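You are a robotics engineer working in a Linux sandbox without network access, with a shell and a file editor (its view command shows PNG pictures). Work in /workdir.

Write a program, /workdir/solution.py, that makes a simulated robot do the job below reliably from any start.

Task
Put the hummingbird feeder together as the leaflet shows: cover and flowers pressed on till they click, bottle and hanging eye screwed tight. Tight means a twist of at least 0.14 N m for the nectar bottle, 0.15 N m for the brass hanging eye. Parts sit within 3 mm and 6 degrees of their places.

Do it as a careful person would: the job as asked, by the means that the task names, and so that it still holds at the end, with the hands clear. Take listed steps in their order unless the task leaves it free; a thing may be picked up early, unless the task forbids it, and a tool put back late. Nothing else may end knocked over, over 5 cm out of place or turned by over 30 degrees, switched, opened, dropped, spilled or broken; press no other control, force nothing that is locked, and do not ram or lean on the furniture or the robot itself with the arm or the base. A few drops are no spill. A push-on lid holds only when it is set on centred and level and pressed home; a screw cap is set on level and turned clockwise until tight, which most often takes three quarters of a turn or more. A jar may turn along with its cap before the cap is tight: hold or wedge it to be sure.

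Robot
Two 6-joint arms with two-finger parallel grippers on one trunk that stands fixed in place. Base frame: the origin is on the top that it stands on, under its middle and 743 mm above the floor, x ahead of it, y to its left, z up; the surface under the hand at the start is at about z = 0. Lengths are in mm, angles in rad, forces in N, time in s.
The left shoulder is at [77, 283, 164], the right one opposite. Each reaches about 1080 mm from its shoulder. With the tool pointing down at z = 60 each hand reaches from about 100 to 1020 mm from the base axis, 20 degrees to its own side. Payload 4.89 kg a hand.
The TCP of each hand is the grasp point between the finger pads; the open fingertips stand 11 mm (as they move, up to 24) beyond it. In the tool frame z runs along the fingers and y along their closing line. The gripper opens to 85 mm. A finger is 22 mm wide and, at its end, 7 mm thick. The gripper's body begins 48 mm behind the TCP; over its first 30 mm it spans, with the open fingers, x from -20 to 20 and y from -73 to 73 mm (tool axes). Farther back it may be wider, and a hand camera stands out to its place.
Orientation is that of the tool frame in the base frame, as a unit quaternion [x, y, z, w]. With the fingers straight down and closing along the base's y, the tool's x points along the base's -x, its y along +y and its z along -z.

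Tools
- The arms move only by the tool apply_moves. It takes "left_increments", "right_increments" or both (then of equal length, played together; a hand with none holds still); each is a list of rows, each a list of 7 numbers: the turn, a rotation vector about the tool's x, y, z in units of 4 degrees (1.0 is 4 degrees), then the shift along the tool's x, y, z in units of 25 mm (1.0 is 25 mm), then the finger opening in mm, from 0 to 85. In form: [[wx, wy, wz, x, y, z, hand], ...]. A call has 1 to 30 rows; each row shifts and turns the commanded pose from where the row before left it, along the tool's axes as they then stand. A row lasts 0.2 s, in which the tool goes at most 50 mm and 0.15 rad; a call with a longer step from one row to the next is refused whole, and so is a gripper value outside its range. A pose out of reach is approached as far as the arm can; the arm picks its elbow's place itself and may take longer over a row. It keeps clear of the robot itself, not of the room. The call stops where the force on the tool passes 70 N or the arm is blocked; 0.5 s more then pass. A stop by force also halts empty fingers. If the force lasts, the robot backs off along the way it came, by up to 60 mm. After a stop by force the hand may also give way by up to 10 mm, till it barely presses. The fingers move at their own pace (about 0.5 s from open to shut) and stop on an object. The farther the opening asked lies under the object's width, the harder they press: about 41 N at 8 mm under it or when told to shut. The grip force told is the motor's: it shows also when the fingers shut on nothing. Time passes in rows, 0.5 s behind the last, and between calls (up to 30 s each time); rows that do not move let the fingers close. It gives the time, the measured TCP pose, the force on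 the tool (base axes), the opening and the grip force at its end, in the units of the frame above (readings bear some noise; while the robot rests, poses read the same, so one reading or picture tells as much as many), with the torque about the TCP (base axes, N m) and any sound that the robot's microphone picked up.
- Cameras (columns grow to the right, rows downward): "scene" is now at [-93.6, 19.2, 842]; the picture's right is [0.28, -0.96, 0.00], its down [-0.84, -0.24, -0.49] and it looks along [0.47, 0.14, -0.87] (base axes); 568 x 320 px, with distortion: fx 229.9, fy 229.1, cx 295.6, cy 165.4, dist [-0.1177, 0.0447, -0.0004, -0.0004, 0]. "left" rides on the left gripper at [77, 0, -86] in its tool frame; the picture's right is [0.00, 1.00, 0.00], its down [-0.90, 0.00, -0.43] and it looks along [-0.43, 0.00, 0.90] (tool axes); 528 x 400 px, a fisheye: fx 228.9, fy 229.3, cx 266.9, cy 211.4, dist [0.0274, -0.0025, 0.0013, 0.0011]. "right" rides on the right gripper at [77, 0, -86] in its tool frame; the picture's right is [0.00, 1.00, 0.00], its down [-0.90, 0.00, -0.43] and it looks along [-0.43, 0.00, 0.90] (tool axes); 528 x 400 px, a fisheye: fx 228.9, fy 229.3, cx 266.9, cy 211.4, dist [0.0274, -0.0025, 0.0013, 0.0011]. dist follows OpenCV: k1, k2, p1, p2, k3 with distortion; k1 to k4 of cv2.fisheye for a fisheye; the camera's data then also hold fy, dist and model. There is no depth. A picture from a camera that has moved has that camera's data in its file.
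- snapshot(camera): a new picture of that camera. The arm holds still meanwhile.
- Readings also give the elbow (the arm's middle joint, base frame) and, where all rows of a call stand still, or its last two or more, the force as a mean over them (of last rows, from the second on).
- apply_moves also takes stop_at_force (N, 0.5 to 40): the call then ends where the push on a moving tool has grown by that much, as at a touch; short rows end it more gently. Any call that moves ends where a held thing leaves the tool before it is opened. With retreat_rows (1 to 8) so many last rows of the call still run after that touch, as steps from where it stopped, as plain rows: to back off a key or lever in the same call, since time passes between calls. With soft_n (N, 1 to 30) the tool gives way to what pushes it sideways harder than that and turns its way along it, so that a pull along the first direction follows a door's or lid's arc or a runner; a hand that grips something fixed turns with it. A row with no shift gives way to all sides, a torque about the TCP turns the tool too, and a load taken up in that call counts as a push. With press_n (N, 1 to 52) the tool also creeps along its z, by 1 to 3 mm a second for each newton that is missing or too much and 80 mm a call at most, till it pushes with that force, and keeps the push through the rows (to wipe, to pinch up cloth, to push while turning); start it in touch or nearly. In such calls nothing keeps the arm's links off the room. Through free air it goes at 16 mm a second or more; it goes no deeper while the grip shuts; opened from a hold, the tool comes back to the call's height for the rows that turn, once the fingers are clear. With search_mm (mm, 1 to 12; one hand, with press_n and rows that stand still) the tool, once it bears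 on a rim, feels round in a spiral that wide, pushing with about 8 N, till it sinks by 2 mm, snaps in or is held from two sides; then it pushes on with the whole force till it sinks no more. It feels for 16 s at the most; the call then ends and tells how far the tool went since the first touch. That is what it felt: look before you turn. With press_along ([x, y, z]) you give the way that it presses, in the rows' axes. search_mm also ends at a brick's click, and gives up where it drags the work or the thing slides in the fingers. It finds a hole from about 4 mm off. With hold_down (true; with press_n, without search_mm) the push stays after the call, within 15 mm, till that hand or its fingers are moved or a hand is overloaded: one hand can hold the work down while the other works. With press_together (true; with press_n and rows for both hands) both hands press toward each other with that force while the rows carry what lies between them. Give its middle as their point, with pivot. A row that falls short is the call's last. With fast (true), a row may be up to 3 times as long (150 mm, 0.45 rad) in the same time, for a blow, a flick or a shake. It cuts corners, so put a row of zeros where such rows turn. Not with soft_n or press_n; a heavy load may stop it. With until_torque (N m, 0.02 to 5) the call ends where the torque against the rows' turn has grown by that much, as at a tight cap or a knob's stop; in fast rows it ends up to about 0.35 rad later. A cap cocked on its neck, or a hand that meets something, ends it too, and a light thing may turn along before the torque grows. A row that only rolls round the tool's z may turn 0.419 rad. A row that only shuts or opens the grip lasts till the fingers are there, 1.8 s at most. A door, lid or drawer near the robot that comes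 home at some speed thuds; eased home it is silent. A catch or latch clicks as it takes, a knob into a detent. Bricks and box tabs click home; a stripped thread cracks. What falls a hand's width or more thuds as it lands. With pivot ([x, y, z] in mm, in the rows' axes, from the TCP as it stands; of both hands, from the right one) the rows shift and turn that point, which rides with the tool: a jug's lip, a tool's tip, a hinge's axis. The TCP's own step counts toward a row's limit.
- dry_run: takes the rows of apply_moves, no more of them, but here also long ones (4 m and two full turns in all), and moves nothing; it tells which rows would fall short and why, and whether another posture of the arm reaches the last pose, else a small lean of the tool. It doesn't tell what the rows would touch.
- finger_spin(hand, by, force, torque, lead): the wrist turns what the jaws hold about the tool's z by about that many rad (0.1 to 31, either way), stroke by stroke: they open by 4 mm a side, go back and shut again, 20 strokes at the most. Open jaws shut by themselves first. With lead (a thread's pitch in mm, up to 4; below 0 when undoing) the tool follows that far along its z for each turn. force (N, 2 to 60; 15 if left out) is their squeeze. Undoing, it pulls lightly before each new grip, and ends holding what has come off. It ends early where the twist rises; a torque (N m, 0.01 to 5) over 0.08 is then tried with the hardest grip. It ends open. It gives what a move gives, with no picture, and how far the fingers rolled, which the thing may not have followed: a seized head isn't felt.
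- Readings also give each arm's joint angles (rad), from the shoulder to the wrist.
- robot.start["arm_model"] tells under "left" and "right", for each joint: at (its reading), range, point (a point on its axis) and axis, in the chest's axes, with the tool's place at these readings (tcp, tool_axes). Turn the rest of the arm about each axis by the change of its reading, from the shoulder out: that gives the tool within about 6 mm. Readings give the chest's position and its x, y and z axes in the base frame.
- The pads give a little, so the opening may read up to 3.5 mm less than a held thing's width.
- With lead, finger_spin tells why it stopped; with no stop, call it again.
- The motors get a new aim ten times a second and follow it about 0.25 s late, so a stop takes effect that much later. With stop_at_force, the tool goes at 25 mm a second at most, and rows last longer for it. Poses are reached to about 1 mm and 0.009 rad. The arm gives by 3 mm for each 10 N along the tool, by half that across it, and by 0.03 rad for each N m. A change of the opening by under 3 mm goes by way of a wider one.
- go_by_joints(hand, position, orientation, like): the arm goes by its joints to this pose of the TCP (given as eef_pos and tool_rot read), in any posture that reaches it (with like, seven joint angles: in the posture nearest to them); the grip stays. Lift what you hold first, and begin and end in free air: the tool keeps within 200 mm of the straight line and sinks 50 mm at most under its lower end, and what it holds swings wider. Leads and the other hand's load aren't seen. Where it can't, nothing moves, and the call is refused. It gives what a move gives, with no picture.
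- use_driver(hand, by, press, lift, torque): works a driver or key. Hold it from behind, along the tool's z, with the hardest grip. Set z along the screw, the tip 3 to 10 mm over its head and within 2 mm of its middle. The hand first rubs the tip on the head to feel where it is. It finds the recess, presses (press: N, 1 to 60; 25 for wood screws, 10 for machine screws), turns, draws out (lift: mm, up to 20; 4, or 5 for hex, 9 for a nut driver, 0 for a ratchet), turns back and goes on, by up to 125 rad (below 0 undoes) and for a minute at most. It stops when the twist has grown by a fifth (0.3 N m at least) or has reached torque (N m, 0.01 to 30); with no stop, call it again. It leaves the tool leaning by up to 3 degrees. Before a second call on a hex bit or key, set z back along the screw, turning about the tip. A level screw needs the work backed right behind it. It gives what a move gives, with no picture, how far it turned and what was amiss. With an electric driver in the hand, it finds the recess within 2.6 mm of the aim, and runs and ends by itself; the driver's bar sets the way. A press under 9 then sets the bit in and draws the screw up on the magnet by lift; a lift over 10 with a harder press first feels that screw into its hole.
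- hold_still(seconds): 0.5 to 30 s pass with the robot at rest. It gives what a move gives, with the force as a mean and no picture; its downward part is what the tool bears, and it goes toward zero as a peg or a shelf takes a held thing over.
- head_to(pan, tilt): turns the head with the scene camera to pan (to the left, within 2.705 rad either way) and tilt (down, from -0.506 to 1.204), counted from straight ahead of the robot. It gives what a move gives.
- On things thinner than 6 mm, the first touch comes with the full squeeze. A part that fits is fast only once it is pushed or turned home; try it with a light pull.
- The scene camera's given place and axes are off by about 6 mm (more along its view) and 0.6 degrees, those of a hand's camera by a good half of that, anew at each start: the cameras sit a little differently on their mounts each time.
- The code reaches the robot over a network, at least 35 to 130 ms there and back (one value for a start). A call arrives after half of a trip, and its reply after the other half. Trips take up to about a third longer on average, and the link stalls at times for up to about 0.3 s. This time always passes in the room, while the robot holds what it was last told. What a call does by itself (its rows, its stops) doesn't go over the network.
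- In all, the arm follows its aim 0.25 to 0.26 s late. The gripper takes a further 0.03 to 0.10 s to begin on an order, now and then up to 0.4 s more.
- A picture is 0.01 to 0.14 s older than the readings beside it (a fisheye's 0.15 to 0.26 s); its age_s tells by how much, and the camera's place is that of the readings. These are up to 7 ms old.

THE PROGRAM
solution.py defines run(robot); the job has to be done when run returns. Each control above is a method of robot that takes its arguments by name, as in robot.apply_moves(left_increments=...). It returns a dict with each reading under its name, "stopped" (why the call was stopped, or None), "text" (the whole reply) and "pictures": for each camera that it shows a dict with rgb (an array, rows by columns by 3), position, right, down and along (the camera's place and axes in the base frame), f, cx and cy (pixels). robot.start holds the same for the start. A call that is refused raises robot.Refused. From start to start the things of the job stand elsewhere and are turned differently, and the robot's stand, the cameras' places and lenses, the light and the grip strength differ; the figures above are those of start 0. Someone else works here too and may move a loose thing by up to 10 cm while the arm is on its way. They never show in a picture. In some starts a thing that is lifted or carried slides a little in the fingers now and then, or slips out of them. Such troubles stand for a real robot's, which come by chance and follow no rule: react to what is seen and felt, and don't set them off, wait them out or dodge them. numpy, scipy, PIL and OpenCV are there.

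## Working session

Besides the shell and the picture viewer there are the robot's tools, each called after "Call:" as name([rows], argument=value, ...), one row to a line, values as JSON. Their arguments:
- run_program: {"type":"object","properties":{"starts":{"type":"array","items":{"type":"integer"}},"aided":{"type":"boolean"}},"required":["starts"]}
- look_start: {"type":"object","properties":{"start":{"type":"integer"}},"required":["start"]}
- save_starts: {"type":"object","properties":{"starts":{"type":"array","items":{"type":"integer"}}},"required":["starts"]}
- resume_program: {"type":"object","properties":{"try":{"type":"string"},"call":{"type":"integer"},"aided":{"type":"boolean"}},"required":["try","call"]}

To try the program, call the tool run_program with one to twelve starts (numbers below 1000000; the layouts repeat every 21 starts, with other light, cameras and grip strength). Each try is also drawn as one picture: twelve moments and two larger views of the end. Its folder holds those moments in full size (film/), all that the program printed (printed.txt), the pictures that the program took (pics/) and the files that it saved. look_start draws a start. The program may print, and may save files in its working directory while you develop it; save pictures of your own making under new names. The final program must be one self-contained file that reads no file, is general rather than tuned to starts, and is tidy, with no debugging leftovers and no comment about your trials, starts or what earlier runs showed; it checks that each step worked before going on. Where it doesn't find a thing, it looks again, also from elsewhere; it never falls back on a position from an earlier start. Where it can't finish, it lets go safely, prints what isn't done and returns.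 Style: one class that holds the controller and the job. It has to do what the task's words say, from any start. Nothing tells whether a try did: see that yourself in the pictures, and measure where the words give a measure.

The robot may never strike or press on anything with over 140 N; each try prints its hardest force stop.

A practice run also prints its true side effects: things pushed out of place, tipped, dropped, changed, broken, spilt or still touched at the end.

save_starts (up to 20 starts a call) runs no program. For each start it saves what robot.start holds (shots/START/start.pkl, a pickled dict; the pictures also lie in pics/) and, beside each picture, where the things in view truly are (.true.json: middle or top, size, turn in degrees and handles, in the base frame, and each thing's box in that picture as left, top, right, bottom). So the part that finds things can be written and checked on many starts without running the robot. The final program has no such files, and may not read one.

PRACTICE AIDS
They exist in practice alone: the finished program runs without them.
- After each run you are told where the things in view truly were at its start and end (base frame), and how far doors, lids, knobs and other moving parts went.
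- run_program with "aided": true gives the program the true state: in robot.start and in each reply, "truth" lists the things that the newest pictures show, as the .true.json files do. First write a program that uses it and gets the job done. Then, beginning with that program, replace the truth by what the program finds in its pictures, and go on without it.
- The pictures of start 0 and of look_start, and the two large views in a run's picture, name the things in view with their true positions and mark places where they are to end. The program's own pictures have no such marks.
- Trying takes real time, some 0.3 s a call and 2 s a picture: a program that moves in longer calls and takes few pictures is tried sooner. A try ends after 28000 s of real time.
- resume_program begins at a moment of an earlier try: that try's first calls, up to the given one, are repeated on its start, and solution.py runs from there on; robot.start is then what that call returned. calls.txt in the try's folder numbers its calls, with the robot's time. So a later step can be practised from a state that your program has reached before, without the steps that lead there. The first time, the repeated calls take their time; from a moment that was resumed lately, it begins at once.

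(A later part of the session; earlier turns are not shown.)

```bash
cd /workdir && cat build.sh && wc -l src/* && cat src/g1_motion.py
```

```text
#!/bin/bash
# build.sh [tail.py]: solution.py from src (+ a development tail)
cd /workdir; cat src/*.py > solution.py; for t in "$@"; do cat $t >> solution.py; done
    83 src/a_head.py
   155 src/b_parts.py
    83 src/c_camera.py
   173 src/d_arm.py
   202 src/e_vision.py
    86 src/f_edges.py
   208 src/g1_motion.py
   199 src/g2_seeing.py
   369 src/g3_handling.py
   338 src/g4_job.py
  1896 total


# ---------------------------------------------------------------- the job

class FeederJob:
    """Drives the robot and puts the feeder together, one arm at a time."""

    def __init__(self, robot):
        self.robot, self.reading = robot, robot.start
        self.shoulder = {hand: np.add(robot.start["chest position"], robot.start["arm_model"][hand]["point"][0])
                         for hand in HANDS}
        self.command = dict.fromkeys(HANDS, 85.0)
        self.correction = dict.fromkeys(HANDS + ("scene",), np.eye(4))
        self.calibrated = set()
        self.troubles = (RuntimeError, ValueError, robot.Refused)
        self.things, self.feeder, self.vacated = [], [], []
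        self.names = itertools.count()
        self.held = self.dropped = None
        self.sounds, self.mended = [], 0

    # ------------------------------------------------------------ readings and plain moves

    def call(self, control, **arguments):
        self.reading = getattr(self.robot, control)(**arguments)
        for line in re.findall(r"heard: (.*)", self.reading["text"]):
            self.sounds += re.findall(r"[a-z]+", line)

    def tool(self, hand):
        return frame(self.reading[hand + "_eef_pos"], Rotation.from_quat(self.reading[hand + "_tool_rot"]).as_matrix())

    def width(self, hand):
        return self.reading[hand + "_opening"]

    def rows(self, hand, start, poses):
        steps = [inverse(before) @ pose for before, pose in zip([start, *poses], poses)]
        return {hand + "_increments": [[*map(float, turn_vector(step[:3, :3]) / np.radians(4)), *map(float, step[:3, 3] / 25),
                                        float(self.command[hand])] for step in steps]}

    def in_reach(self, hand, poses):
        """Whether the robot's own check lets the hand go through these poses."""
        poses = poses[::-1][::len(poses) // 30 + 1][::-1]
        return not len(poses) or "fall short" not in self.robot.dry_run(**self.rows(hand, self.tool(hand), poses))["text"]

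    def play(self, hand, poses, **options):
        """Goes through these poses, a row for each. Tells whether the move was stopped."""
        for first in range(0, len(poses), 30):
            start = self.tool(hand)
            if first and np.linalg.norm((poses[first - 1] - start)[:3, 3]) > 6:
                start = poses[first - 1]
            self.call("apply_moves", **self.rows(hand, start, poses[first:first + 30]), **options)
            if self.reading["stopped"]:
                return True
        return False

    def move(self, hand, pose, step=20.0, **options):
        return self.play(hand, [*straight(self.tool(hand), pose, step), pose], **options)

    def settle(self, hand, pose, within=0.6):
        """Corrects the hand until its measured pose is the one asked for."""
        for _ in range(4):
            shift, swing = difference(self.tool(hand), pose)
            if shift < within and swing < 0.02 * within:
                return
            if self.move(hand, pose, 5.0, stop_at_force=5.0):
                return

    def back_off(self, hand, by=HOVER):
        self.move(hand, self.tool(hand) @ frame(-by * UP), 12.0)

    def fingers(self, hand, *openings):
        """Takes the fingers through these openings."""
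        rows = [[0.0] * 6 + [float(np.clip(opening, 0, 85))] for opening in openings]
        self.command[hand] = rows[-1][6]
        self.call("apply_moves", **{hand + "_increments": rows})

    def shut(self, hand, width):
        """Shuts the fingers, slowly where they are to meet a thing of this width."""
        self.fingers(hand, width + 7.0, width + 3.5, width, 0.0)

    def release(self, part):
        """Opens the fingers little by little, so that what they hold settles softly."""
        first = max(self.width(part.hand) - 3.2, self.command[part.hand] + 3.2)
        self.fingers(part.hand, *np.arange(first, part.opening - 3.2, 3.2)[:4], part.opening)

    # ------------------------------------------------------------ keeping clear

    def of_kind(self, kind):
        return [thing for thing in self.things if thing.kind == kind]

    def bulk(self, hand, opening=None, leeway=0.0):
        """The hand and what it holds, the latter less some leeway, or else the bare hand at this opening, as balls."""
        balls = hand_balls(opening or min(self.width(hand), 85))
        if self.held and self.held.hand == hand and not opening:
            points = apply(self.held.in_hand, np.vstack([cloud[::2] for _, cloud in solids(self.held.kind)[:8]]))
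            balls = np.vstack([balls, np.column_stack([points, np.full(len(points), -leeway)])])
        return balls

    def room_from_things(self, balls, ignore=()):
        """Least distance of each set of balls from the table and the things on it."""
        room = (balls[..., 2] - balls[..., 3]).min(-1)
        for thing in self.things:
            if thing is not self.held and thing not in ignore:
                distance = distance_to(thing.kind, apply(inverse(thing.pose), balls[..., :3])) - balls[..., 3]
                room = np.minimum(room, distance.min(-1) - (8 if thing.kind == "leaflet" else 0))
        return room

    def room_for_arm(self, hand, poses, balls):
        """What is left of the margins that the arm keeps from itself, the mast, the things and the wall."""
        links, exists = arm_links(self.shoulder[hand], SIDE[hand], poses)
        arm, tool = link_balls(links[:, 2:]), placed_balls(poses, balls)
        wrist = np.concatenate([link_balls(links[:, 5:]), tool], 1)
        whole = np.concatenate([arm, tool], 1)
        rooms = [np.where(exists, 1e3, -1e3), capsule_room(wrist, links[:, :3]) - 36, capsule_room(tool, links[:, 3:5]) - 30,
                 capsule_room(arm, MAST) - 34, capsule_room(tool, MAST) - 15, self.room_from_things(arm[:, 16:]) - 20,
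                 self.room_from_things(link_balls(links[:, 1:3])) + 8]
        for leaflet in self.of_kind("leaflet"):
            local, base = (apply(inverse(leaflet.pose), points) for points in (whole[..., :3], self.shoulder[hand]))
            wall = base[1] + 72 if base[1] > -130 else 120 + 0.33 * abs(local[..., 0])
            rooms.append((wall - local[..., 1] - whole[..., 3]).min(-1))
        return np.min(rooms, axis=0)

    def room(self, hand, poses, margin=18.0, opening=None):
        return np.minimum(self.room_for_arm(hand, poses, self.bulk(hand, opening, 18.0)),
                          self.room_from_things(placed_balls(poses, self.bulk(hand, opening))) - margin)

    def capsules(self, hand, pose):
        """An arm with its hand and what that holds, as capsules."""
        balls = placed_balls(pose[None], np.array([[0, 0, -20, 62], [0, 0, -75, 76], [75, 0, -100, 28]], float))[0]
        capsules = [arm_links(self.shoulder[hand], SIDE[hand], pose[None])[0][0], np.column_stack([balls[:, :3], balls])]
        if self.held and self.held.hand == hand:
            ends = apply(pose @ self.held.in_hand, np.outer([0, 2], extent(self.held.kind)[0]))
            capsules.append([*ends.flat, radius_of(self.held.kind)])
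        return np.vstack(capsules)

    def room_from_other(self, hand, poses, other_pose=None, opening=None):
        """What is left of the margin from the other arm, when that stands in this pose or else is parked where it suits."""
        links = arm_links(self.shoulder[hand], SIDE[hand], poses)[0]
        balls = np.concatenate([link_balls(links[:, 1:]), placed_balls(poses, self.bulk(hand, opening, 6.0))], 1)
        others = self.parking(OTHER[hand]) if other_pose is None else [other_pose]
        return np.max([capsule_room(balls, self.capsules(OTHER[hand], pose)) for pose in others], axis=0) - 38

    def parking(self, hand):
        """High poses in which an arm may wait, the nearest first."""
        bearings = SIDE[hand] * np.array([0.0, -0.45, 0.4, 0.85, 1.3, 2.2] if self.of_kind("leaflet") else [0.0, -0.45])
        position = self.shoulder[hand] * [1, 1, 0] + PARKING_RADIUS * heading(bearings) + PARKING_HEIGHT * UP
        poses = poses_with_roll(self.shoulder[hand], SIDE[hand], position, np.tile(-UP, (len(bearings), 1)), 0 * bearings)
        poses = poses[self.room(hand, poses) >= 0]
        return sorted(poses, key=lambda pose: gap(pose, self.tool(hand))) or [self.tool(hand)]

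    def workable(self, hand, poses, margin=18.0, opening=None):
        """Room at these poses, given that the other arm may be parked wherever it suits."""
        room = self.room(hand, poses, margin, opening)
        good = room >= 0
        if good.any():
            room[good] = np.minimum(self.room_from_other(hand, poses[good]), room[good])
        return room

    def ways(self, hand, goal):
        """Ways to the goal that are clear of all but the other arm."""
        step = 25.0 if self.held and self.held.hand == hand else 40.0
        for poses in routes(self.shoulder[hand], SIDE[hand], self.tool(hand), goal, step):
            if passable(poses, lambda some: self.room(hand, some)):
                yield poses

    def past_other(self, hand, ways, other_pose):
        """Those of these ways that are clear of the other arm."""
        return (poses[1:] for poses in ways if passable(poses, lambda some: self.room_from_other(hand, some, other_pose)))

    def travel(self, hand, goal, then=(), make_way=True):
        """Goes to a pose in free air, if there is a way. The other arm is parked clear of the poses that follow, too."""
        other, ends = OTHER[hand], np.array([goal, *then])
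        places = [(min(self.room_from_other(hand, ends, pose).min(), 0), pose) for pose in self.parking(other)]
        places = sorted([place for place in places if place[0] >= -SQUEEZE], key=lambda place: -place[0])
        any_way, *copies = itertools.tee(self.ways(hand, goal), len(places) + 1)
        for (room, waiting), ways in zip(places, copies):
            if make_way and room < places[0][0] - 2:
                break
            first, ways = itertools.tee(self.past_other(hand, ways, waiting))
            if next(first, None) is not None and self.wait_at(other, waiting) and self.follow(hand, ways):
                return True
        if not (make_way and places) or next(any_way, None) is None:
            return False
        self.park(hand)
        return self.travel(hand, goal, then, False)

    def wait_at(self, hand, pose):
        """Takes an arm to this waiting pose, past the other arm as that stands. Tells whether it is there."""
        other_pose = self.tool(OTHER[hand])
        if difference(self.tool(hand), pose)[0] < 15:
            return True
        clear = self.room_from_other(hand, pose[None], other_pose)[0] >= 0
        return clear and self.follow(hand, self.past_other(hand, self.ways(hand, pose), other_pose))

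    def park(self, hand):
        return any(self.wait_at(hand, pose) for pose in self.parking(hand))

    def follow(self, hand, ways):
        """Goes along the first of these ways that is in reach. Tells whether there was one."""
        for way in itertools.islice(ways, 4):
            if self.in_reach(hand, way):
                if len(way) and (self.play(hand, way) or difference(self.tool(hand), way[-1])[0] > 15):
                    if self.held:
                        self.carried()
                    raise RuntimeError(f"the {hand} arm was held up on its way")
                if len(way) > 1 and difference(self.tool(hand), way[-1])[0] > 5:
                    self.move(hand, way[-1])
                return True
        return False
```

```bash
cd /workdir && cat fake.py && cat src/g2_seeing.py
```

```text
# kinematic stand-in: planning only.  fake.py starts...
exec(open('/workdir/dev.py').read())
import traceback
LEAF={5:(621,471,-92),13:(630,440,-92),14:(-140,170,45),15:(-199,92,54),18:(-150,120,45)}
exec(open('/workdir/v/leaf.py').read()) if os.path.exists('/workdir/v/leaf.py') else 0
def layout(s):
    th={}
    for ss in (s%21,s%21+21):
      for f in glob.glob(f'/workdir/shots/{ss}/pics/*.true.json'):
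        for t in json.load(open(f))['things']: th[(t['name'],tuple(np.round(np.array(t['centre'][:2])/12)))]=t
    out=[]
    for t in truth_things(th.values()):
        if t['tilt']>10:
            tl=min(SHAPES[t['kind']]['tipped'],key=lambda a:abs(a-np.radians(t['tilt'])));t['pose']=resting(t['kind'],t['centre'],tl,yaw_of(t['pose'])+1.7)
        if all(gap(p,t['pose'])>9 or k!=t['kind'] for k,p in out):out.append((t['kind'],t['pose']))
    if s%21==4 and 'block' not in dict(out):out.append(('block',frame([205,-165,0],turn(UP*-np.pi/2))))
    if 'leaflet' not in dict(out):x,y,a=LEAF[s%21];out.append(('leaflet',frame([x,y,0],turn(UP*np.radians(a)))))
    return out
class R:
    class Refused(Exception):pass
    def dry_run(self,**k):return {'text':'ok'}
class Fake(FeederJob):
    def __init__(self,s):
        r=R();r.start=pickle.load(open(f'/workdir/shots/{s%21}/start.pkl','rb'));super().__init__(r)
        self.T={h:FeederJob.tool(self,h) for h in HANDS};self.W=dict.fromkeys(HANDS,85.);self.L=layout(s);self.t=0;self.out=[];self.reading={'stopped':None};self.minroom=99;self.rng=np.random.default_rng(s);self.intrude=s>=42
    def tool(self,h):return self.T[h]
    def width(self,h):return self.W[h]
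    def call(self,c,**k):self.t+=1
    def play(self,h,poses,**o):
        if len(poses)>8:
            r=self.room_from_other(h,np.array(poses),self.T[OTHER[h]]).min()
            if r<-12:self.out.append(f'!{h[0]}{r:.0f}')
        self.T[h]=poses[-1];self.t+=.2*len(poses)+.6*(1+len(poses)//30);return False
    def fingers(self,h,*o):self.W[h]=self.command[h]=o[-1];self.t+=1
    def shut(self,h,w):self.W[h]=w;self.command[h]=0;self.t+=2
    def look(self,c):return dict(hand=c if c!='scene' else None,tool=self.T.get(c),given=np.eye(4))
    def identify(self,views,tipped):
        if not self.things:
            for k,p in self.L:self.add(k,p)
    def shows(self,*a):return 1
    def refine(self,*a):return 1
    def recognise(self,*a):return True
    def fit_feeder(self,v):return True
    def fit_held(self,v):return True
    def lined_up(self,p):return True
    def calibrate(self,hand):
        if hand in self.calibrated:return
        side,height=np.sign(self.roll(hand)) or 1.0,min(self.feeder_top()/2,60)
        for distance, slant, roll in ((200, 0.45, 2.4), (270, 0.75, 0.8), (200, 0.45, -0.8), (230, 0.6, -2.4)):self.view_feeder(hand,height,distance+2*(height-15),slant,side*roll)
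        self.calibrated.add(hand)
    def grip(self,part,hand,grasp,*a):
        super().grip(part,hand,grasp,*a);l=np.degrees(np.pi-tilt_of(grasp));self.out.append(part.kind[:2]+hand[0].upper()+(f'{l:.0f}' if l>1 else ''))
    def lower(self,pose,force,step):
        return super().lower(shifted(pose,12*UP),force,step)
    def put_down(self):
        p=self.held;super().put_down();tl=tilt_of(p.pose)
        if tl>.3:p.pose=resting(p.kind,patch_of(p.kind,p.pose),min(SHAPES[p.kind]['tipped'],key=lambda a:abs(a-tl)),np.arctan2(p.pose[1,2],p.pose[0,2]))
        else:self.out.append(f'h{p.pose[2,3]:.0f}');p.pose[2,3]=0
        self.out.append(f'>({p.pose[0,3]:.0f},{p.pose[1,3]:.0f})')
    def feel_in(self,part,seat):self.T[part.hand]=seat@inverse(part.in_hand);self.carried();self.t+=12;return True
    def press(self,part):self.sounds+=['snap']*(part.kind in SNAPS)
    def screw(self,part):
        h=part.hand;rolls=np.linspace(-2.8,2.8,12);height,depth,width=TWIST_GRIPS[part.kind]
        pos=part.pose[:3,3]+(height-depth+fingertip(width))*UP
        P=poses_with_roll(self.shoulder[h],SIDE[h],np.tile(pos,(12,1)),np.tile(-UP,(12,1)),rolls)
        part.in_hand=inverse(P[0])@part.pose;self.T[h]=P[0]
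        r=min(self.room_for_arm(h,P,hand_balls(42)).min(),self.room_from_other(h,P,self.T[OTHER[h]]).min())
        if r<0:self.out.append(f'!SCREWROOM{r:.0f}')
        self.t+=50 if part.kind=='bottle' else 100;return True
    def inspect(self,part):
        self.feeder.append(part);part.pose=min(self.seats(part.kind),key=lambda q:gap(q,part.pose)) if part.kind=='cover' else part.pose
        self.view_feeder(part.hand,middle_of(part.kind,part.pose)[2],170+extent(part.kind)[1],0.8,self.roll(part.hand)/2);return True
    def poke(self,hand,spots):
        self.pk=None;super().poke(hand,spots);self.out.append(f'P{hand[0]}{len(spots)}:{self.pk}')
    def move(self,hand,pose,step=20.,**o):
        if step==.6:self.pk=round(np.degrees(np.pi-tilt_of(pose)));self.need-=1;self.sounds+=['snap']*(self.need<=0)
        return super().move(hand,pose,step,**o)
    def mend(self,anyway=False):
        if os.environ.get('POP') and self.feeder[-1].kind in('eye',):self.sounds.append('pop');self.need=int(os.environ['POP'])
        super().mend(anyway)
    def mount(self,kind):
        if os.environ.get('LIE')==kind and not getattr(self,'lied',0):
            self.lied=1;t=self.loose(kind)[0]
            for _ in range(300):
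                q=resting(kind,t.pose[:3,3]+heading(self.rng.uniform(0,7))*self.rng.uniform(0,40+_/2),SHAPES[kind]['tipped'][0],self.rng.uniform(0,7))
                P=apply(q,np.vstack([c for _,c in solids(kind)]))
                if min(distance_to(o.kind,apply(inverse(o.pose),P)).min() for o in self.others(t))>2 and np.hypot(*P[:,:2].T).min()>55:t.pose=q;self.out.append(f'~lie({q[0,3]:.0f},{q[1,3]:.0f})');break
        if self.intrude and self.rng.random()<.35:
            t=self.loose(kind)[0] if self.rng.random()<.8 or len(self.feeder)>1 else self.feeder[0]
            for _ in range(50):
                q=shifted(t.pose,heading(self.rng.uniform(0,7))*self.rng.uniform(40,100));r=np.max(np.array(SHAPES[t.kind].get('bulk',SHAPES[t.kind]['profile']))[:,0])
                if min(distance_to(o.kind,apply(inverse(o.pose),q[:3,3]+12*UP)) for o in self.others(t))>r+8 and np.hypot(*q[:2,3])>r+55 and min(np.hypot(*(q[:3,3]-self.shoulder[h])[:2]) for h in HANDS)>r+85:
                    t.pose=q;self.out.append(f'~{t.kind[:2]}({q[0,3]:.0f},{q[1,3]:.0f})');break
        super().mount(kind)
_print=print
def print(*a):
    if 'put together' not in a[0]:J.out.append('['+a[0].replace('Trying again: ','')+']')
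    if time.time()-t0>200:raise TimeoutError
if __name__=='__main__':
  for s in map(int,sys.argv[1:]):
    J=Fake(s);t0=time.time()
    try:J.run()
    except TimeoutError:J.out.append('TIMEOUT')
    except Exception:J.out.append(traceback.format_exc()[-600:])
    _print(s,f't{J.t:.0f} cpu{time.time()-t0:.0f}',' '.join(J.out),flush=True)

    # ------------------------------------------------------------ seeing

    def look(self, camera):
        return self.view_of(camera, self.robot.snapshot(camera=camera)["pictures"][camera])

    def view_of(self, camera, picture):
        arms = [self.capsules(hand, self.tool(hand))[:7 if hand == camera else None] for hand in HANDS]
        pole = np.linspace([0, 0, 100, 20], [-140, 0, 745, 20], 30)
        robot = np.vstack([link_balls(np.vstack([MAST[:2], *arms])), pole])
        gripper = () if camera == "scene" else (camera, self.tool(camera), min(self.width(camera), 85))
        return develop(make_view(picture, self.correction[camera], robot, *gripper))

    def look_at(self, hand, target, distance, slant, roll):
        """A list with one picture of a point, from the side that leaves the wrist nearest to this roll, or with none."""
        others = [other for other in self.things if np.linalg.norm(other.pose[:2, 3] - target[:2]) > 15]
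        for farther, flatter in ((0, 1), (50, 1), (50, 0.7), (140, 1), (140, 0.6), (260, 0.7)):
            poses = view_poses(target, distance + farther, slant * flatter)
            poses = poses[self.workable(hand, poses) >= 0]
            blocked = [hidden(target, (pose @ CAMERA)[:3, 3], others, slack=7.0) for pose in poses]
            for pose in poses[np.argsort(abs(self.roll(hand, poses) - roll) + 2.5 * np.array(blocked))[:6:3]]:
                if self.travel(hand, pose):
                    return [self.look(hand)]
        return []

    def roll(self, hand, poses=None):
        return roll_of(self.shoulder[hand], SIDE[hand], self.tool(hand) if poses is None else poses)

    def others(self, thing):
        return [other for other in self.things if other is not thing]

    def loose(self, kind):
        return [thing for thing in self.of_kind(kind) if thing not in self.feeder]

    def missing(self):
        return [kind for kind in ("dish", *dict.fromkeys(ORDER)) if len(self.of_kind(kind)) < max(ORDER.count(kind), 1)]

    def add(self, kind, pose):
        self.things.append(SimpleNamespace(name=next(self.names), kind=kind, pose=pose, tries=0, fast=kind == "dish",
                                           heard=0, spots=[], shunned=[]))

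    def floor_at(self, place):
        """Height of what a small thing would lie on at this place."""
        for thing in self.of_kind("block") + [thing for thing in self.feeder if thing.kind == "cover"]:
            top = 20.0 if thing.kind == "block" else 34.0
            if distance_to(thing.kind, apply(inverse(thing.pose), [*place[:2], top - 2])) < 0:
                return top
        return 0.0

    def finds(self, kind, views, others, tilts, wanted=lambda place: True):
        """Likely poses of a thing, on the table or on other things, that no other thing takes up, as (score, pose)."""
        found, radius = [], SHAPES[kind]["blob"][2]
        for tilt, floor in itertools.product(tilts, (0.0, 20.0, 34.0) if radius < 30 else (0.0,)):
            found += candidates(kind, views, others, tilt, floor,
                                lambda place: wanted(place) and (radius > 30 or self.floor_at(place) == floor))
        return [(score, pose) for score, pose in found if score > 0.3 and self.vacant(kind, pose, others)]

    def vacant(self, kind, pose, others):
        patch, radius = patch_of(kind, pose), SHAPES[kind]["blob"][2]
        return all(distance_to(other.kind, apply(inverse(other.pose), patch)) > min(0.25 * radius, 8)
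                   and (other.kind != kind or gap(frame(patch), frame(patch_of(kind, other.pose))) > 1.5 * radius)
                   for other in others)

    def identify(self, views, tipped):
        """Finds everything but the feeder anew in these views: the large things first, and the clearest of them first."""
        self.things = self.feeder + self.of_kind("leaflet") * bool(self.feeder)
        for kinds in (("dish", "cover", "roof", "block"), ("bottle", "cup", "flower", "eye")):
            found = [(score, kind, pose) for kind in kinds if kind in self.missing() + ["block"]
                     for score, pose in self.finds(kind, views, self.things, (0.0, *SHAPES[kind].get("tipped", ()) * tipped))]
            for _, kind, pose in sorted(found, key=lambda entry: -entry[0]):
                if len(self.of_kind(kind)) < max(ORDER.count(kind), 1) and self.vacant(kind, pose, self.things):
                    self.add(kind, pose)
            if not self.of_kind("leaflet"):
                score, pose = find_leaflet(views, np.array([np.zeros(3)] + [thing.pose[:3, 3] for thing in self.things]))
                if score > 0.25:
                    self.add("leaflet", pose)

    def survey(self):
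        """Looks over the table with all three cameras, from further places as long as a part is missing."""
        for hand in HANDS:
            self.park(hand)
        views = []
        for pan in (1.5, -1.3, 0.2):
            self.call("head_to", pan=pan, tilt=1.2)
            views.append(self.look("scene"))
        for swing, height in ((0.0, 365), (1.3, 340), (-1.3, 340)):
            tipped = bool(self.feeder or swing)
            for hand, lookouts in LOOKOUTS.items():
                for x, y, yaw in lookouts:
                    pose = frame([x, y, height], fingers_down(yaw + swing, -0.2))
                    if self.workable(hand, pose[None])[0] >= 0 and self.travel(hand, pose):
                        views.append(self.look(hand))
                self.identify(views, tipped)
            self.feeder = self.feeder or self.of_kind("dish")
            for hand in LOOKOUTS if self.feeder else ():
                needed = hand not in self.calibrated and (hand == "right" or self.missing())
                if needed and self.attempt(1, self.calibrate, hand):
                    for view in views:
                        view["pose"] = view["given"] @ self.correction[view["hand"] or "scene"]
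                    self.identify(views, tipped)
            if not self.missing():
                break
        if not self.feeder:
            raise RuntimeError("the nectar dish was not found")

    def shows(self, thing, view):
        return likeness([window(view, thing.kind, thing.pose)], thing.kind, thing.pose)

    def refine(self, thing, views, others):
        """Fits a loose thing to the edges in the views. Gives the share of its edges that agrees."""
        patch = patch_of(thing.kind, thing.pose)
        raised = float(self.floor_at(patch) > 0 and thing.kind != "block")
        spins = thing.kind in ("eye", "block") or 0.3 < tilt_of(thing.pose) < 3
        spread = [3, 3, 6 * raised, 0.03 * raised, 0.03 * raised, 0.2 * spins]
        agreement = fit_edges(views, [([thing], frame(patch), spread)], others, reaches=(8, 5, 3, 2, 1.5)[1 - int(raised):])
        if thing.kind == "cover":
            spin_into_place(views, [thing])
            agreement = fit_edges(views, [([thing], frame(patch), [1, 1, 0, 0, 0, 0.03])], others, reaches=(2, 1.5))
        return agreement

    def recognise(self, part, views, reach=150.0):
        """Finds a loose part within reach of its last place, and how it lies. Tells whether it is there."""
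        last, others, trials = patch_of(part.kind, part.pose), self.others(part), []
        tilts, reach = (0.0, *SHAPES[part.kind].get("tipped", ())), reach + SHAPES[part.kind]["blob"][2]
        found = self.finds(part.kind, views, others, tilts, lambda place: np.linalg.norm((place - last)[:2]) < reach)
        still = [self.shows(part, view) for view in views]
        if len(views) > 1 and min(still) > 0.33:
            found.append((0.85 * np.mean(still), part.pose))
        found = [(score - np.linalg.norm((patch_of(part.kind, pose) - last)[:2]) / 1000
                  - (0.03 + 0.05 * (len(views) < 2)) * (tilt_of(pose) > 0.3), pose) for score, pose in found]
        for score, pose in sorted(found, key=lambda entry: -entry[0])[:4]:
            trial = SimpleNamespace(kind=part.kind, pose=pose)
            trials.append((score + 0.4 * self.refine(trial, views, others), trial.pose))
        merit, pose = max(trials, key=lambda entry: entry[0], default=(0, None))
        if merit > 0.5:
            part.pose = pose
        return merit > 0.5

    def fit_feeder(self, views):
        """Measures where the feeder stands, also if it was moved. Tells whether it was seen."""
        before, marker = [thing.pose for thing in self.feeder], self.feeder[0]
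        for thing in self.feeder:
            marker = thing if thing.kind in ("cover", "roof") else marker

        def fit_from(jump):
            for thing, pose in zip(self.feeder, before):
                thing.pose = shifted(pose, jump)
            pivot, copies = frame(self.feeder[0].pose[:3, 3]), [dict(view) for view in views]
            slack = [0, 0, 6 * (views[0]["hand"] not in self.calibrated), 0, 0, 0]
            fit_edges(copies, [(self.feeder, pivot, [3, 3, 0, 0, 0, 0])], self.things, slack, (7, 4, 2.5))
            if marker.kind != "roof" or gap(views[0]["pose"], marker.pose) > 110:
                spin_into_place(copies, self.feeder)
            return fit_edges(copies, [(self.feeder, pivot, [1, 1, 0, 0, 0, 0.03])], self.things, slack, (2, 1.5))

        if fit_from(0) < 0.5:
            for thing, pose in zip(self.feeder, before):
                thing.pose = pose
            found = candidates(marker.kind, views, self.of_kind("leaflet"), floor=marker.pose[2, 3],
                               wanted=lambda place: np.linalg.norm(place[:2] - marker.pose[:2, 3]) < 160)
            jumps = [np.zeros(3)] + [(pose - marker.pose)[:3, 3] * [1, 1, 0] for score, pose in found[:2] if score > 0.15]
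            if fit_from(max(jumps, key=fit_from)) < 0.33:
                for thing, pose in zip(self.feeder, before):
                    thing.pose = pose
                return False
        stack = [thing for thing in self.feeder if thing.kind in ("bottle", "roof", "cup", "eye") and thing.fast]
        if stack:
            fit_edges(views, [(stack, frame(stack[0].pose[:3, 3]), [0.3, 0.3, 0, 0.006, 0.006, 0])], self.things,
                      reaches=(3, 2, 1.5))
        return True

    def feeder_top(self):
        return max(apply(thing.pose, 2 * extent(thing.kind)[0])[2] for thing in self.feeder)

    def view_feeder(self, hand, height, distance, slant, roll):
        """Looks at the feeder at this height and measures it; from farther off and other sides if it does not show."""
        for farther, aside in ((0, 0), (120, 1.5), (0, -1.5), (200, 3)):
            target = self.feeder[0].pose[:3, 3] + height * UP
            views = self.look_at(hand, target, distance + farther, slant, wrap(roll + aside))
            if views and self.fit_feeder(views) and np.linalg.norm(self.feeder[0].pose[:2, 3] - target[:2]) < 40:
                return views
        raise RuntimeError("the feeder is not to be seen")

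    def calibrate(self, hand):
        """Finds how a hand's camera sits on its mount, from views all round the feeder."""
        if hand in self.calibrated:
            return
        views, side, height = [], np.sign(self.roll(hand)) or 1.0, min(self.feeder_top() / 2, 60)
        for distance, slant, roll in ((200, 0.45, 2.4), (270, 0.75, 0.8), (200, 0.45, -0.8), (230, 0.6, -2.4)):
            before = self.feeder[0].pose
            view = self.view_feeder(hand, height, distance + 2 * (height - 15), slant, side * roll)
            views = views * (gap(before, self.feeder[0].pose) < 20) + view
        groups = [(self.feeder, frame(self.feeder[0].pose[:3, 3]), [5, 5, 0, 0, 0, 0.05])]
        for thing in self.loose("cover") + self.loose("roof"):
            groups.append(([thing], frame(thing.pose[:3, 3]), [5, 5, 0, 0, 0, 0]))
        agreement = fit_edges(views, groups, self.things, [4, 4, 4, 0.007, 0.007, 0.007], (9, 7, 5, 3, 2, 1.5, 1.5))
        if agreement < 0.35 or len(views) < 3:
            raise RuntimeError(f"the {hand} camera could not be calibrated")
        self.correction[hand] = inverse(views[0]["given"]) @ views[0]["pose"]
        self.calibrated.add(hand)
```

```bash
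cd /workdir && cat src/g3_handling.py
```

```text
    # ------------------------------------------------------------ picking up and putting down

    def grip_on(self, part):
        if part in self.feeder and part.kind in TWIST_GRIPS:
            return TWIST_GRIPS[part.kind]
        return GRIPS[part.kind][-1 if tilt_of(part.pose) > 0.3 else 0]

    def grasps(self, part, lean):
        """Tool poses that hold a part with this extra lean, their costs, and the part's width."""
        tilt, bearing = tilt_of(part.pose), np.arctan2(part.pose[1, 2], part.pose[0, 2])
        height, deepest, width = self.grip_on(part)
        point, leans = apply(part.pose, height * UP), {lean, -lean}
        lowest = point[2] - deepest if tilt <= 0.3 else self.floor_at(point) + 1.8
        if tilt > 2.6:
            stances = [(yaw, way * (0.75 - lean), 0) for yaw in YAWS for way in (-1, 1)]
        elif tilt > 0.3:
            stances = [(bearing + np.pi * (way > 0), way * tilt / 2 + more, 0) for way in (-1, 1) for more in leans]
        elif part.kind == "eye":
            stances = [(yaw_of(part.pose) + half + askew, slope, 12 * abs(askew))
                       for half in (0, np.pi) for askew in (0, -0.3, 0.3, -0.6, 0.6) for slope in leans]
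        else:
            stances = [(yaw, slope, 0) for yaw in YAWS for slope in leans]
        poses, costs = [], []
        for (yaw, slope, cost), side in itertools.product(stances, (0, -4, 4, -7, 7)):
            axes = fingers_down(yaw, slope)
            corner = 11 * abs(axes[2, 0]) + side * axes[2, 0]
            depth = min(deepest, (point[2] - lowest - corner) / np.cos(slope))
            sound = depth > -1 and abs(slope) < 1.1 and (slope or not side or part.kind not in PITCH)
            poses.append(frame(point - axes @ [side, 0, fingertip(width) - depth], axes))
            costs.append(cost + 0.5 * abs(side) + 0.6 * (deepest - depth) if sound else np.inf)
        return np.array(poses), np.array(costs), width

    def effort(self, part, hand, grasps, opening):
        """What these grasps cost an arm: the more, the farther its wrist has to roll and the nearer the other arm comes."""
        poses, roll = np.concatenate([grasps, grasps @ frame(-HOVER * UP)]), self.roll(hand, grasps)
        room = self.room(hand, poses, -50.0, opening).reshape(2, -1).min(0)
        for tool_z in [tool_z for each, tool_z in part.shunned if each == hand]:
            room[grasps[:, :3, 2] @ tool_z > 0.985] = -1
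        good = room >= 0
        if good.any():
            apart = self.room_from_other(hand, poses[np.tile(good, 2)], opening=opening)
            room[good] = np.minimum(apart.reshape(2, -1).min(0), room[good])
        cost = (abs(roll - self.roll(hand)) + abs(roll)) / 2 - 0.1 * np.minimum(room, 12) - 30 * np.minimum(room, 0)
        return np.where(good & (room > -SQUEEZE), cost, np.inf)

    def best_grasp(self, part, hands):
        """The hand, pose, opening and width of a grasp that leans little and leaves room all round, or None."""
        best, least = None, np.inf
        for lean, extra in itertools.product((0.0, 0.2, 0.4, 0.6, 0.8, 1.0), (15, 9)):
            if least < 500 * lean - 20:
                break
            poses, costs, width = self.grasps(part, lean)
            opening = max(width, 27 if part.kind == "eye" else 15) + extra
            balls = np.hstack([placed_balls(poses @ frame(-back * UP), hand_balls(opening)) for back in (0, 15, 40, HOVER)])
            room = self.room_from_things(balls, [part])
            own = distance_to(part.kind, apply(inverse(part.pose), balls[..., :3])) - balls[..., 3]
            fits = (room > 1) & (own.min(1) > -0.5) & (costs < np.inf)
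            costs = costs + 500 * lean - 1.5 * np.minimum(room, 5) - 0.2 * extra
            for rank, hand in enumerate(hands if fits.any() else ()):
                cost = costs[fits] + self.effort(part, hand, poses[fits], opening) + 3 * rank
                if cost.min() < least:
                    best, least = (hand, poses[fits][cost.argmin()], opening, width), cost.min()
        return best

    def find(self, part):
        """Chooses a hand for a loose part and finds the part with its camera. Gives the hand and its view."""
        hands = sorted(HANDS, key=lambda hand: (hand not in self.calibrated, hand == "left"))
        choice = self.best_grasp(part, hands)
        by_reach = min(HANDS, key=lambda hand: abs(np.linalg.norm(part.pose[:3, 3] - self.shoulder[hand]) - 550))
        hand = choice[0] if choice else by_reach
        self.calibrate(hand)
        middle, size = middle_of(part.kind, part.pose), extent(part.kind)[1]
        roll = 1.3 * (part.tries % 3 - 1) * bool(part.tries)
        for distance, slant, aside, reach in ((165, 0.8, 0, 130), (300, 0.5, 0.9, 170), (380, 0.45, -1.5, 400)):
            views = self.look_at(hand, middle, distance + size, slant, roll + aside)
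            if views and self.recognise(part, views, reach):
                if tilt_of(part.pose) > 0.3:
                    crosswise = self.roll(hand) - 1.6 * np.sign(self.roll(hand))
                    views += self.look_at(hand, middle_of(part.kind, part.pose), 165 + size, 0.5, crosswise)
                    self.recognise(part, views, 30)
                return hand, views
        self.survey()
        raise RuntimeError(f"the {NAMES[part.kind]} had to be searched for")

    def look_again(self, part, hand, views):
        """Measures a loose part once more, from where the hand is now. Gives the views that still hold."""
        view = self.look(hand)
        views = (views[:2] if self.shows(part, view) > 0.25 else []) + [view]
        if not self.recognise(part, views, 30 if len(views) > 1 else 150):
            raise RuntimeError(f"the {NAMES[part.kind]} is no longer where it was")
        for block in self.of_kind("block"):
            if distance_to("block", apply(inverse(block.pose), part.pose[:3, 3])) < 60:
                self.refine(block, views, self.others(block))
        return views

    def hover(self, part):
        """Brings an open hand over a loose part, measuring it until its place stands firm. Gives the grasp."""
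        hand, views = self.find(part)
        places = []
        for _ in range(12):
            choice = self.best_grasp(part, [hand])
            if choice is None:
                break
            _, grasp, opening, _ = choice
            if abs(self.command[hand] - opening) > 1:
                self.fingers(hand, opening)
            above = grasp @ frame(-HOVER * UP)
            shift, swing = difference(self.tool(hand), above)
            there = places and shift < 12 and swing < 0.6
            if there and (shift > 4 or swing > 0.1):
                self.move(hand, above)
            if not ((there or self.travel(hand, above, [grasp])) and self.in_reach(hand, straight(above, grasp))):
                part.shunned.append((hand, grasp[:3, 2]))
            elif there or len(places) > 1 and gap(*places[-2:]) < 2:
                return choice
            else:
                views = self.look_again(part, hand, views)
                places.append(part.pose)
        raise RuntimeError(f"no room to grip the {NAMES[part.kind]}")

    def grip(self, part, hand, grasp, opening, width):
        """Goes in from the hovering pose and shuts the fingers on a part."""
        for back, step, within in ((20, 8.0, 1.6), (0, 4.0, 0.9)):
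            if self.move(hand, grasp @ frame(-back * UP), step, stop_at_force=4.0):
                self.back_off(hand)
                raise RuntimeError(f"the fingers met something on the way to the {NAMES[part.kind]}")
            self.settle(hand, grasp @ frame(-back * UP), within)
        self.shut(hand, width)
        if not max(width - 4, 2.0) < self.width(hand) < width + 3.5:
            self.fingers(hand, opening)
            self.back_off(hand)
            raise RuntimeError(f"the fingers did not shut on the {NAMES[part.kind]}")
        part.hand, part.width, part.opening, part.seated, self.held = hand, self.width(hand), opening, part in self.feeder, part
        part.grip = self.grip_on(part)[0] * UP
        self.square(part)

    def square(self, part):
        """Notes how a part sits in the hand, given that the pads have centred it and lined it up."""
        pose = inverse(self.tool(part.hand)) @ part.pose
        along = unit(pose[:3, 2] * [1, 0, 1])
        across = unit(pose[:3, 1] - along * (along @ pose[:3, 1]))
        if part.kind == "eye" and part.width < 12:
            across = np.array([0, np.sign(across[1]), 0])
        axes = np.column_stack([np.cross(across, along), across, along])
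        part.in_hand = frame(apply(pose, part.grip) * [1, 0, 1] - axes @ part.grip, axes)

    def carried(self):
        """Pose of the held part. Raises an error if it has turned in the fingers or left them."""
        part, width = self.held, self.width(self.held.hand)
        part.pose = self.tool(part.hand) @ part.in_hand
        if width < 2.0:
            self.held, self.dropped = None, part
            raise RuntimeError(f"the {NAMES[part.kind]} slipped out of the fingers")
        if width < part.width - 3.5:
            part.width = width
            raise RuntimeError(f"the {NAMES[part.kind]} turned in the fingers")
        return part.pose

    def fit_held(self, view):
        """Measures how the held part sits in the hand, as it may have slid or swung. Tells whether it was made out."""
        part = self.held
        grip = apply(inverse(view["tool"]) @ self.carried(), part.grip)
        pads = view["tool"] @ frame([*grip[:2], np.clip(grip[2], 13, 20)])
        spin = 0.06 if part.kind == "cover" else 0.01

        def fit_from(slide, swing):
            start = pads @ frame(axes=turn([0, swing, 0])) @ inverse(pads) @ shifted(part.pose, -slide * UP)
            trial, spread = SimpleNamespace(kind=part.kind, pose=start), [0.9, 0.4, 1.5, 0.001, 0.05 if swing else 0.001, spin]
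            agreement = fit_edges([dict(view)], [([trial], pads, spread)], [], [0.8, 0, 0, 0, 0, 0], (8, 5, 3, 2, 1.5, 1.5))
            moved, swung = abs(trial.pose[2, 3] - part.pose[2, 3]), tilt_of(inverse(part.pose) @ trial.pose)
            doubt = 0.07 + 0.1 * swung + (swung < 0.03) if swing else 0.0
            return agreement - 0.03 * min(moved, 2.5) - 0.002 * moved - doubt, slide, trial.pose

        slides = {"bottle": np.arange(0, ROD_SLIDE + 5, 4), "eye": np.arange(-3, 13, 3)}.get(part.kind, np.arange(-12, 13, 3))
        trials = [fit_from(slide, 0) for slide in slides]
        merit, slide, _ = max(trials, key=lambda trial: trial[0])
        slides = () if part.kind == "flower" else (slide,) if merit > 0.42 else (slide, *slides[::2])
        trials += [fit_from(slide, swing) for slide in slides for swing in np.arange(-6.5, 7) * 0.13]
        merit, _, pose = max(trials, key=lambda trial: trial[0])
        if merit > 0.25:
            part.pose, part.in_hand = pose, inverse(view["tool"]) @ pose
        return merit > 0.25

    def lift(self, by):
        self.move(self.held.hand, shifted(self.tool(self.held.hand), by * UP), 6.0)
        self.carried()

    def lower(self, pose, force, step):
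        """Lowers the held part towards a pose until it bears on something. Gives the pose it has then."""
        part = self.held
        self.play(part.hand, straight(self.tool(part.hand), pose @ inverse(part.in_hand), step), stop_at_force=force)
        return self.carried()

    def let_go(self):
        part, self.held = self.held, None
        self.release(part)
        self.back_off(part.hand)

    @contextlib.contextmanager
    def supposing(self, things):
        """Meanwhile plans are made as if these were the things on the table."""
        things, self.things = self.things, things
        try:
            yield
        finally:
            self.things = things

    def at_turn_of(self, part):
        """The things as they will be when the parts that go on before this one are on the feeder."""
        foot, earlier = self.feeder[0].pose, ORDER[:ORDER.index(part.kind)]
        stack = [SimpleNamespace(kind=kind, pose=shifted(foot, FITS[kind][3] * UP)) for kind in earlier if kind != "flower"]
        return [thing for thing in self.things if thing.kind not in earlier] + stack

    def free_spots(self, part):
        """Places where the held part could be set down, round the feeder or where parts have stood. The handiest come first."""
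        middle, size = extent(part.kind)
        spots = np.vstack([self.feeder[0].pose[:3, 3] + radius * heading(YAWS) for radius in (150, 185, 220)] + self.vacated)
        space = np.min([distance_to(thing.kind, apply(inverse(thing.pose), spots + 12 * UP)) for thing in self.others(part)], 0)
        for shoulder in self.shoulder.values() if part.kind == "bottle" else ():
            space = np.minimum(space, np.linalg.norm((spots - shoulder)[:, :2], axis=1) - SHOULDER_SWEEP + 45)
        space -= min(size, 72)
        roomy = space >= min(12, np.sort(space)[-4])
        spots, space = spots[roomy], space[roomy]
        over = [frame(spot + (2 * middle[2] + 40) * UP, fingers_down(yaw, lean))
                for spot in spots for yaw in YAWS[::3] for lean in (0, 0.7)]
        with self.supposing(self.at_turn_of(part)):
            handy = (self.workable(part.hand, np.array(over), 0.0, 60.0) > 5).reshape(-1, 16).mean(1)
        used = sum(np.linalg.norm(spots - spot, axis=1) < 50 for spot in part.spots)
        far = np.linalg.norm(spots - part.pose[:3, 3], axis=1)
        return spots[np.argsort(far - 6 * np.minimum(space, 70) - 1200 * handy + 200 * used)]

    def put_on(self, spot, lean, for_standing_up=False):
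        """Sets the held part down on a spot with this lean of the fingers, if there is room. Tells whether it did."""
        part, hand = self.held, self.held.hand
        tips = apply(inverse(part.in_hand), [[edge, 0, fingertip(part.width)] for edge in (-11, 11)])
        points = np.vstack([tips] + [cloud for _, cloud in solids(part.kind)])
        poses = np.array([frame([*(spot - axes @ extent(part.kind)[0])[:2], -(points @ axes[2]).min()], axes)
                          for axes in (fingers_down(yaw, lean) @ part.in_hand[:3, :3] for yaw in YAWS)])
        tools = poses @ inverse(part.in_hand)
        near, above = shifted(tools, 8 * UP), shifted(tools, 40 * UP)
        room = np.min([self.workable(hand, each, 3.0, part.opening) for each in (near, above, tools @ frame(-HOVER * UP))], 0)
        if for_standing_up:
            steep = np.array([self.grasps(SimpleNamespace(kind=part.kind, pose=pose), 0.0)[0][0] for pose in poses])
            room = np.minimum(room, np.max([self.workable(each, shifted(steep, 6 * UP), 3.0, 42.0) for each in HANDS], 0))
        for k in [k for k in np.argsort(abs(self.roll(hand, tools) - self.roll(hand))) if room[k] >= 0][:6:3]:
            if self.travel(hand, above[k], [tools[k]]):
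                self.move(hand, near[k], 8.0, stop_at_force=4.0)
                self.settle(hand, near[k])
                self.lower(shifted(poses[k], -12 * UP), 2.5, 0.7)
                part.spots.append(spot)
                self.let_go()
                return True
        return False

    def put_down(self):
        """Sets the held part on a free spot: upright if the hand can turn it so, or else lying, ready to be stood up."""
        part = self.held
        self.fit_held(self.look(part.hand))
        lean, spots = np.arctan2(-part.in_hand[0, 2], -part.in_hand[2, 2]), self.free_spots(part)[:20]
        manners = [(lean, False)] if abs(lean) < (1.35 if part.kind == "bottle" else 1.15) else []
        if abs(lean) > 0.6 and "tipped" in SHAPES[part.kind]:
            manners += [(np.clip(lean - np.sign(lean) * np.pi / 2, -0.8, 0.8), choosy) for choosy in (True, False)]
        if not any(self.put_on(spot, *manner) for manner in manners or [(np.sign(lean), False)] for spot in spots):
            raise RuntimeError(f"no free spot for the {NAMES[part.kind]}")

    def clear_of_base(self, part):
        """The shift that takes a part away from the nearer arm's base, if it all but touches that."""
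        offset = min(((part.pose[:3, 3] - shoulder) * [1, 1, 0] for shoulder in self.shoulder.values()), key=np.linalg.norm)
        return unit(offset) * np.clip(BASE_RADIUS + radius_of(part.kind) - np.linalg.norm(offset), 0, 20)

    def pick_up(self, part):
        """Grips a loose part, lifts it clear and draws back the way the hand came."""
        try:
            self.grip(part, *self.hover(part))
            self.vacated.append(middle_of(part.kind, part.pose) * [1, 1, 0])
            part.shunned.clear()
            if self.clear_of_base(part).any():
                self.move(part.hand, shifted(self.tool(part.hand), self.clear_of_base(part) + 2 * UP), 4.0, stop_at_force=4.0)
            start = self.tool(part.hand)
            raised = shifted(start, (12 + self.floor_at(part.pose[:3, 3]) + ROD_SLIDE * (part.kind == "bottle")) * UP)
            self.play(part.hand, [*straight(start, raised, 6.0), *straight(raised, raised @ frame(-55 * UP), 12.0)])
            self.carried()
        except RuntimeError:
            part.tries += 1
            raise

    def reach_over(self, hand, poses):
        """Brings the shut fingers to the handiest of these poses, each just over a spot to press on. Gives it, or None."""
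        self.fingers(hand, 0)
        room = np.minimum(self.workable(hand, poses, 0.0), self.workable(hand, shifted(poses, -9 * UP), -15.0))
        room[self.workable(hand, poses @ frame(-HOVER * UP), 8.0) < 0] = -1
        cost = 0.5 * abs(self.roll(hand, poses)) + 6 * poses[:, 2, 2] - np.minimum(room, 8)
        for k in [k for k in np.argsort(cost) if room[k] >= 0][:6]:
            if self.travel(hand, poses[k] @ frame(-HOVER * UP), [poses[k]]):
                if self.move(hand, poses[k], 8.0, stop_at_force=3.0):
                    return self.back_off(hand)
                self.settle(hand, poses[k], 1.0)
                return poses[k]
        return None

    def drag(self, part):
        """Presses a fingertip on a loose part and pulls it the way that is most open."""
        hand, _ = self.find(part)
        spot = patch_of(part.kind, part.pose)
        spot[2] = max(apply(part.pose, cloud)[:, 2].max() for _, cloud in solids(part.kind))
        poses = [fingertip_over(spot, yaw, lean) for yaw in YAWS for lean in (0, -0.4, 0.4, -0.8, 0.8)]
        for hand in (hand, OTHER[hand]):
            pose = self.reach_over(hand, np.array(poses))
            if pose is not None:
                break
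        else:
            raise RuntimeError(f"no way to the {NAMES[part.kind]}")
        pulls = 50 * heading(YAWS)
        ends = np.array([shifted(pose, pull) for pull in pulls])
        points = np.vstack([apply(part.pose, cloud[::4]) for _, cloud in solids(part.kind)]) + pulls[:, None]
        space = np.min([distance_to(thing.kind, apply(inverse(thing.pose), points)).min(1) for thing in self.others(part)], 0)
        pull = pulls[np.argmax(np.minimum(space, 2 * self.workable(hand, ends, -30.0) - 30))]
        if self.move(hand, shifted(pose, -14 * UP), 0.8, stop_at_force=3.0):
            self.move(hand, shifted(self.tool(hand), pull), 3.0, stop_at_force=10.0)
            part.pose = shifted(part.pose, pull)
        self.back_off(hand)
        self.fingers(hand, 42)

    def make_room(self, part):
        """Moves away a loose part that keeps the hands from this one, or else drags this one into the open."""
        neighbours = [other for other in self.others(part) if other.kind in ORDER and other not in self.feeder]
        for other in sorted(neighbours, key=lambda other: gap(other.pose, part.pose))[:3]:
            with self.supposing(self.others(other)):
                freed = self.best_grasp(part, HANDS)
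            if freed and self.best_grasp(other, HANDS):
                self.pick_up(other)
                return self.put_down()
        if part.kind != "bottle" or tilt_of(part.pose) > 0.3:
            self.drag(part)

    def next_part(self, kind):
        """The loose part of this kind that is to be taken next. Searches the table if none is known."""
        if not self.loose(kind):
            self.survey()
        if not self.loose(kind):
            raise RuntimeError(f"no {NAMES[kind]} was found")
        part = min(self.loose(kind), key=lambda part: (part.tries, gap(part.pose, self.feeder[0].pose)))
        if part.tries and not self.best_grasp(part, HANDS):
            try:
                self.make_room(part)
            finally:
                part.shunned.clear()
        return part

    def set_out(self, kind):
        """Moves a part to a handy spot if it will be hard to get at once the feeder stands tall."""
        part = self.next_part(kind)
        with self.supposing(self.at_turn_of(part)):
            choice = self.best_grasp(part, HANDS)
        if not choice or np.pi - tilt_of(choice[1]) > (0.25 if kind == "cup" else 0.1):
            self.pick_up(part)
            self.put_down()

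    def fetch(self, kind):
        """Ends with a part of this kind hanging straight in the fingers. Sets it down first if it cannot be held so."""
        part = self.next_part(kind)
        for lean in (0.1,) * 5 if kind in PITCH else (0.25, 0.25, 0.45, 0.45, 0.45):
            self.pick_up(part)
            if np.pi - tilt_of(part.in_hand) < lean and tilt_of(part.pose) < 0.15:
                return part
            self.put_down()
        part.tries += 1
        raise RuntimeError(f"the {NAMES[kind]} does not stay upright")
```

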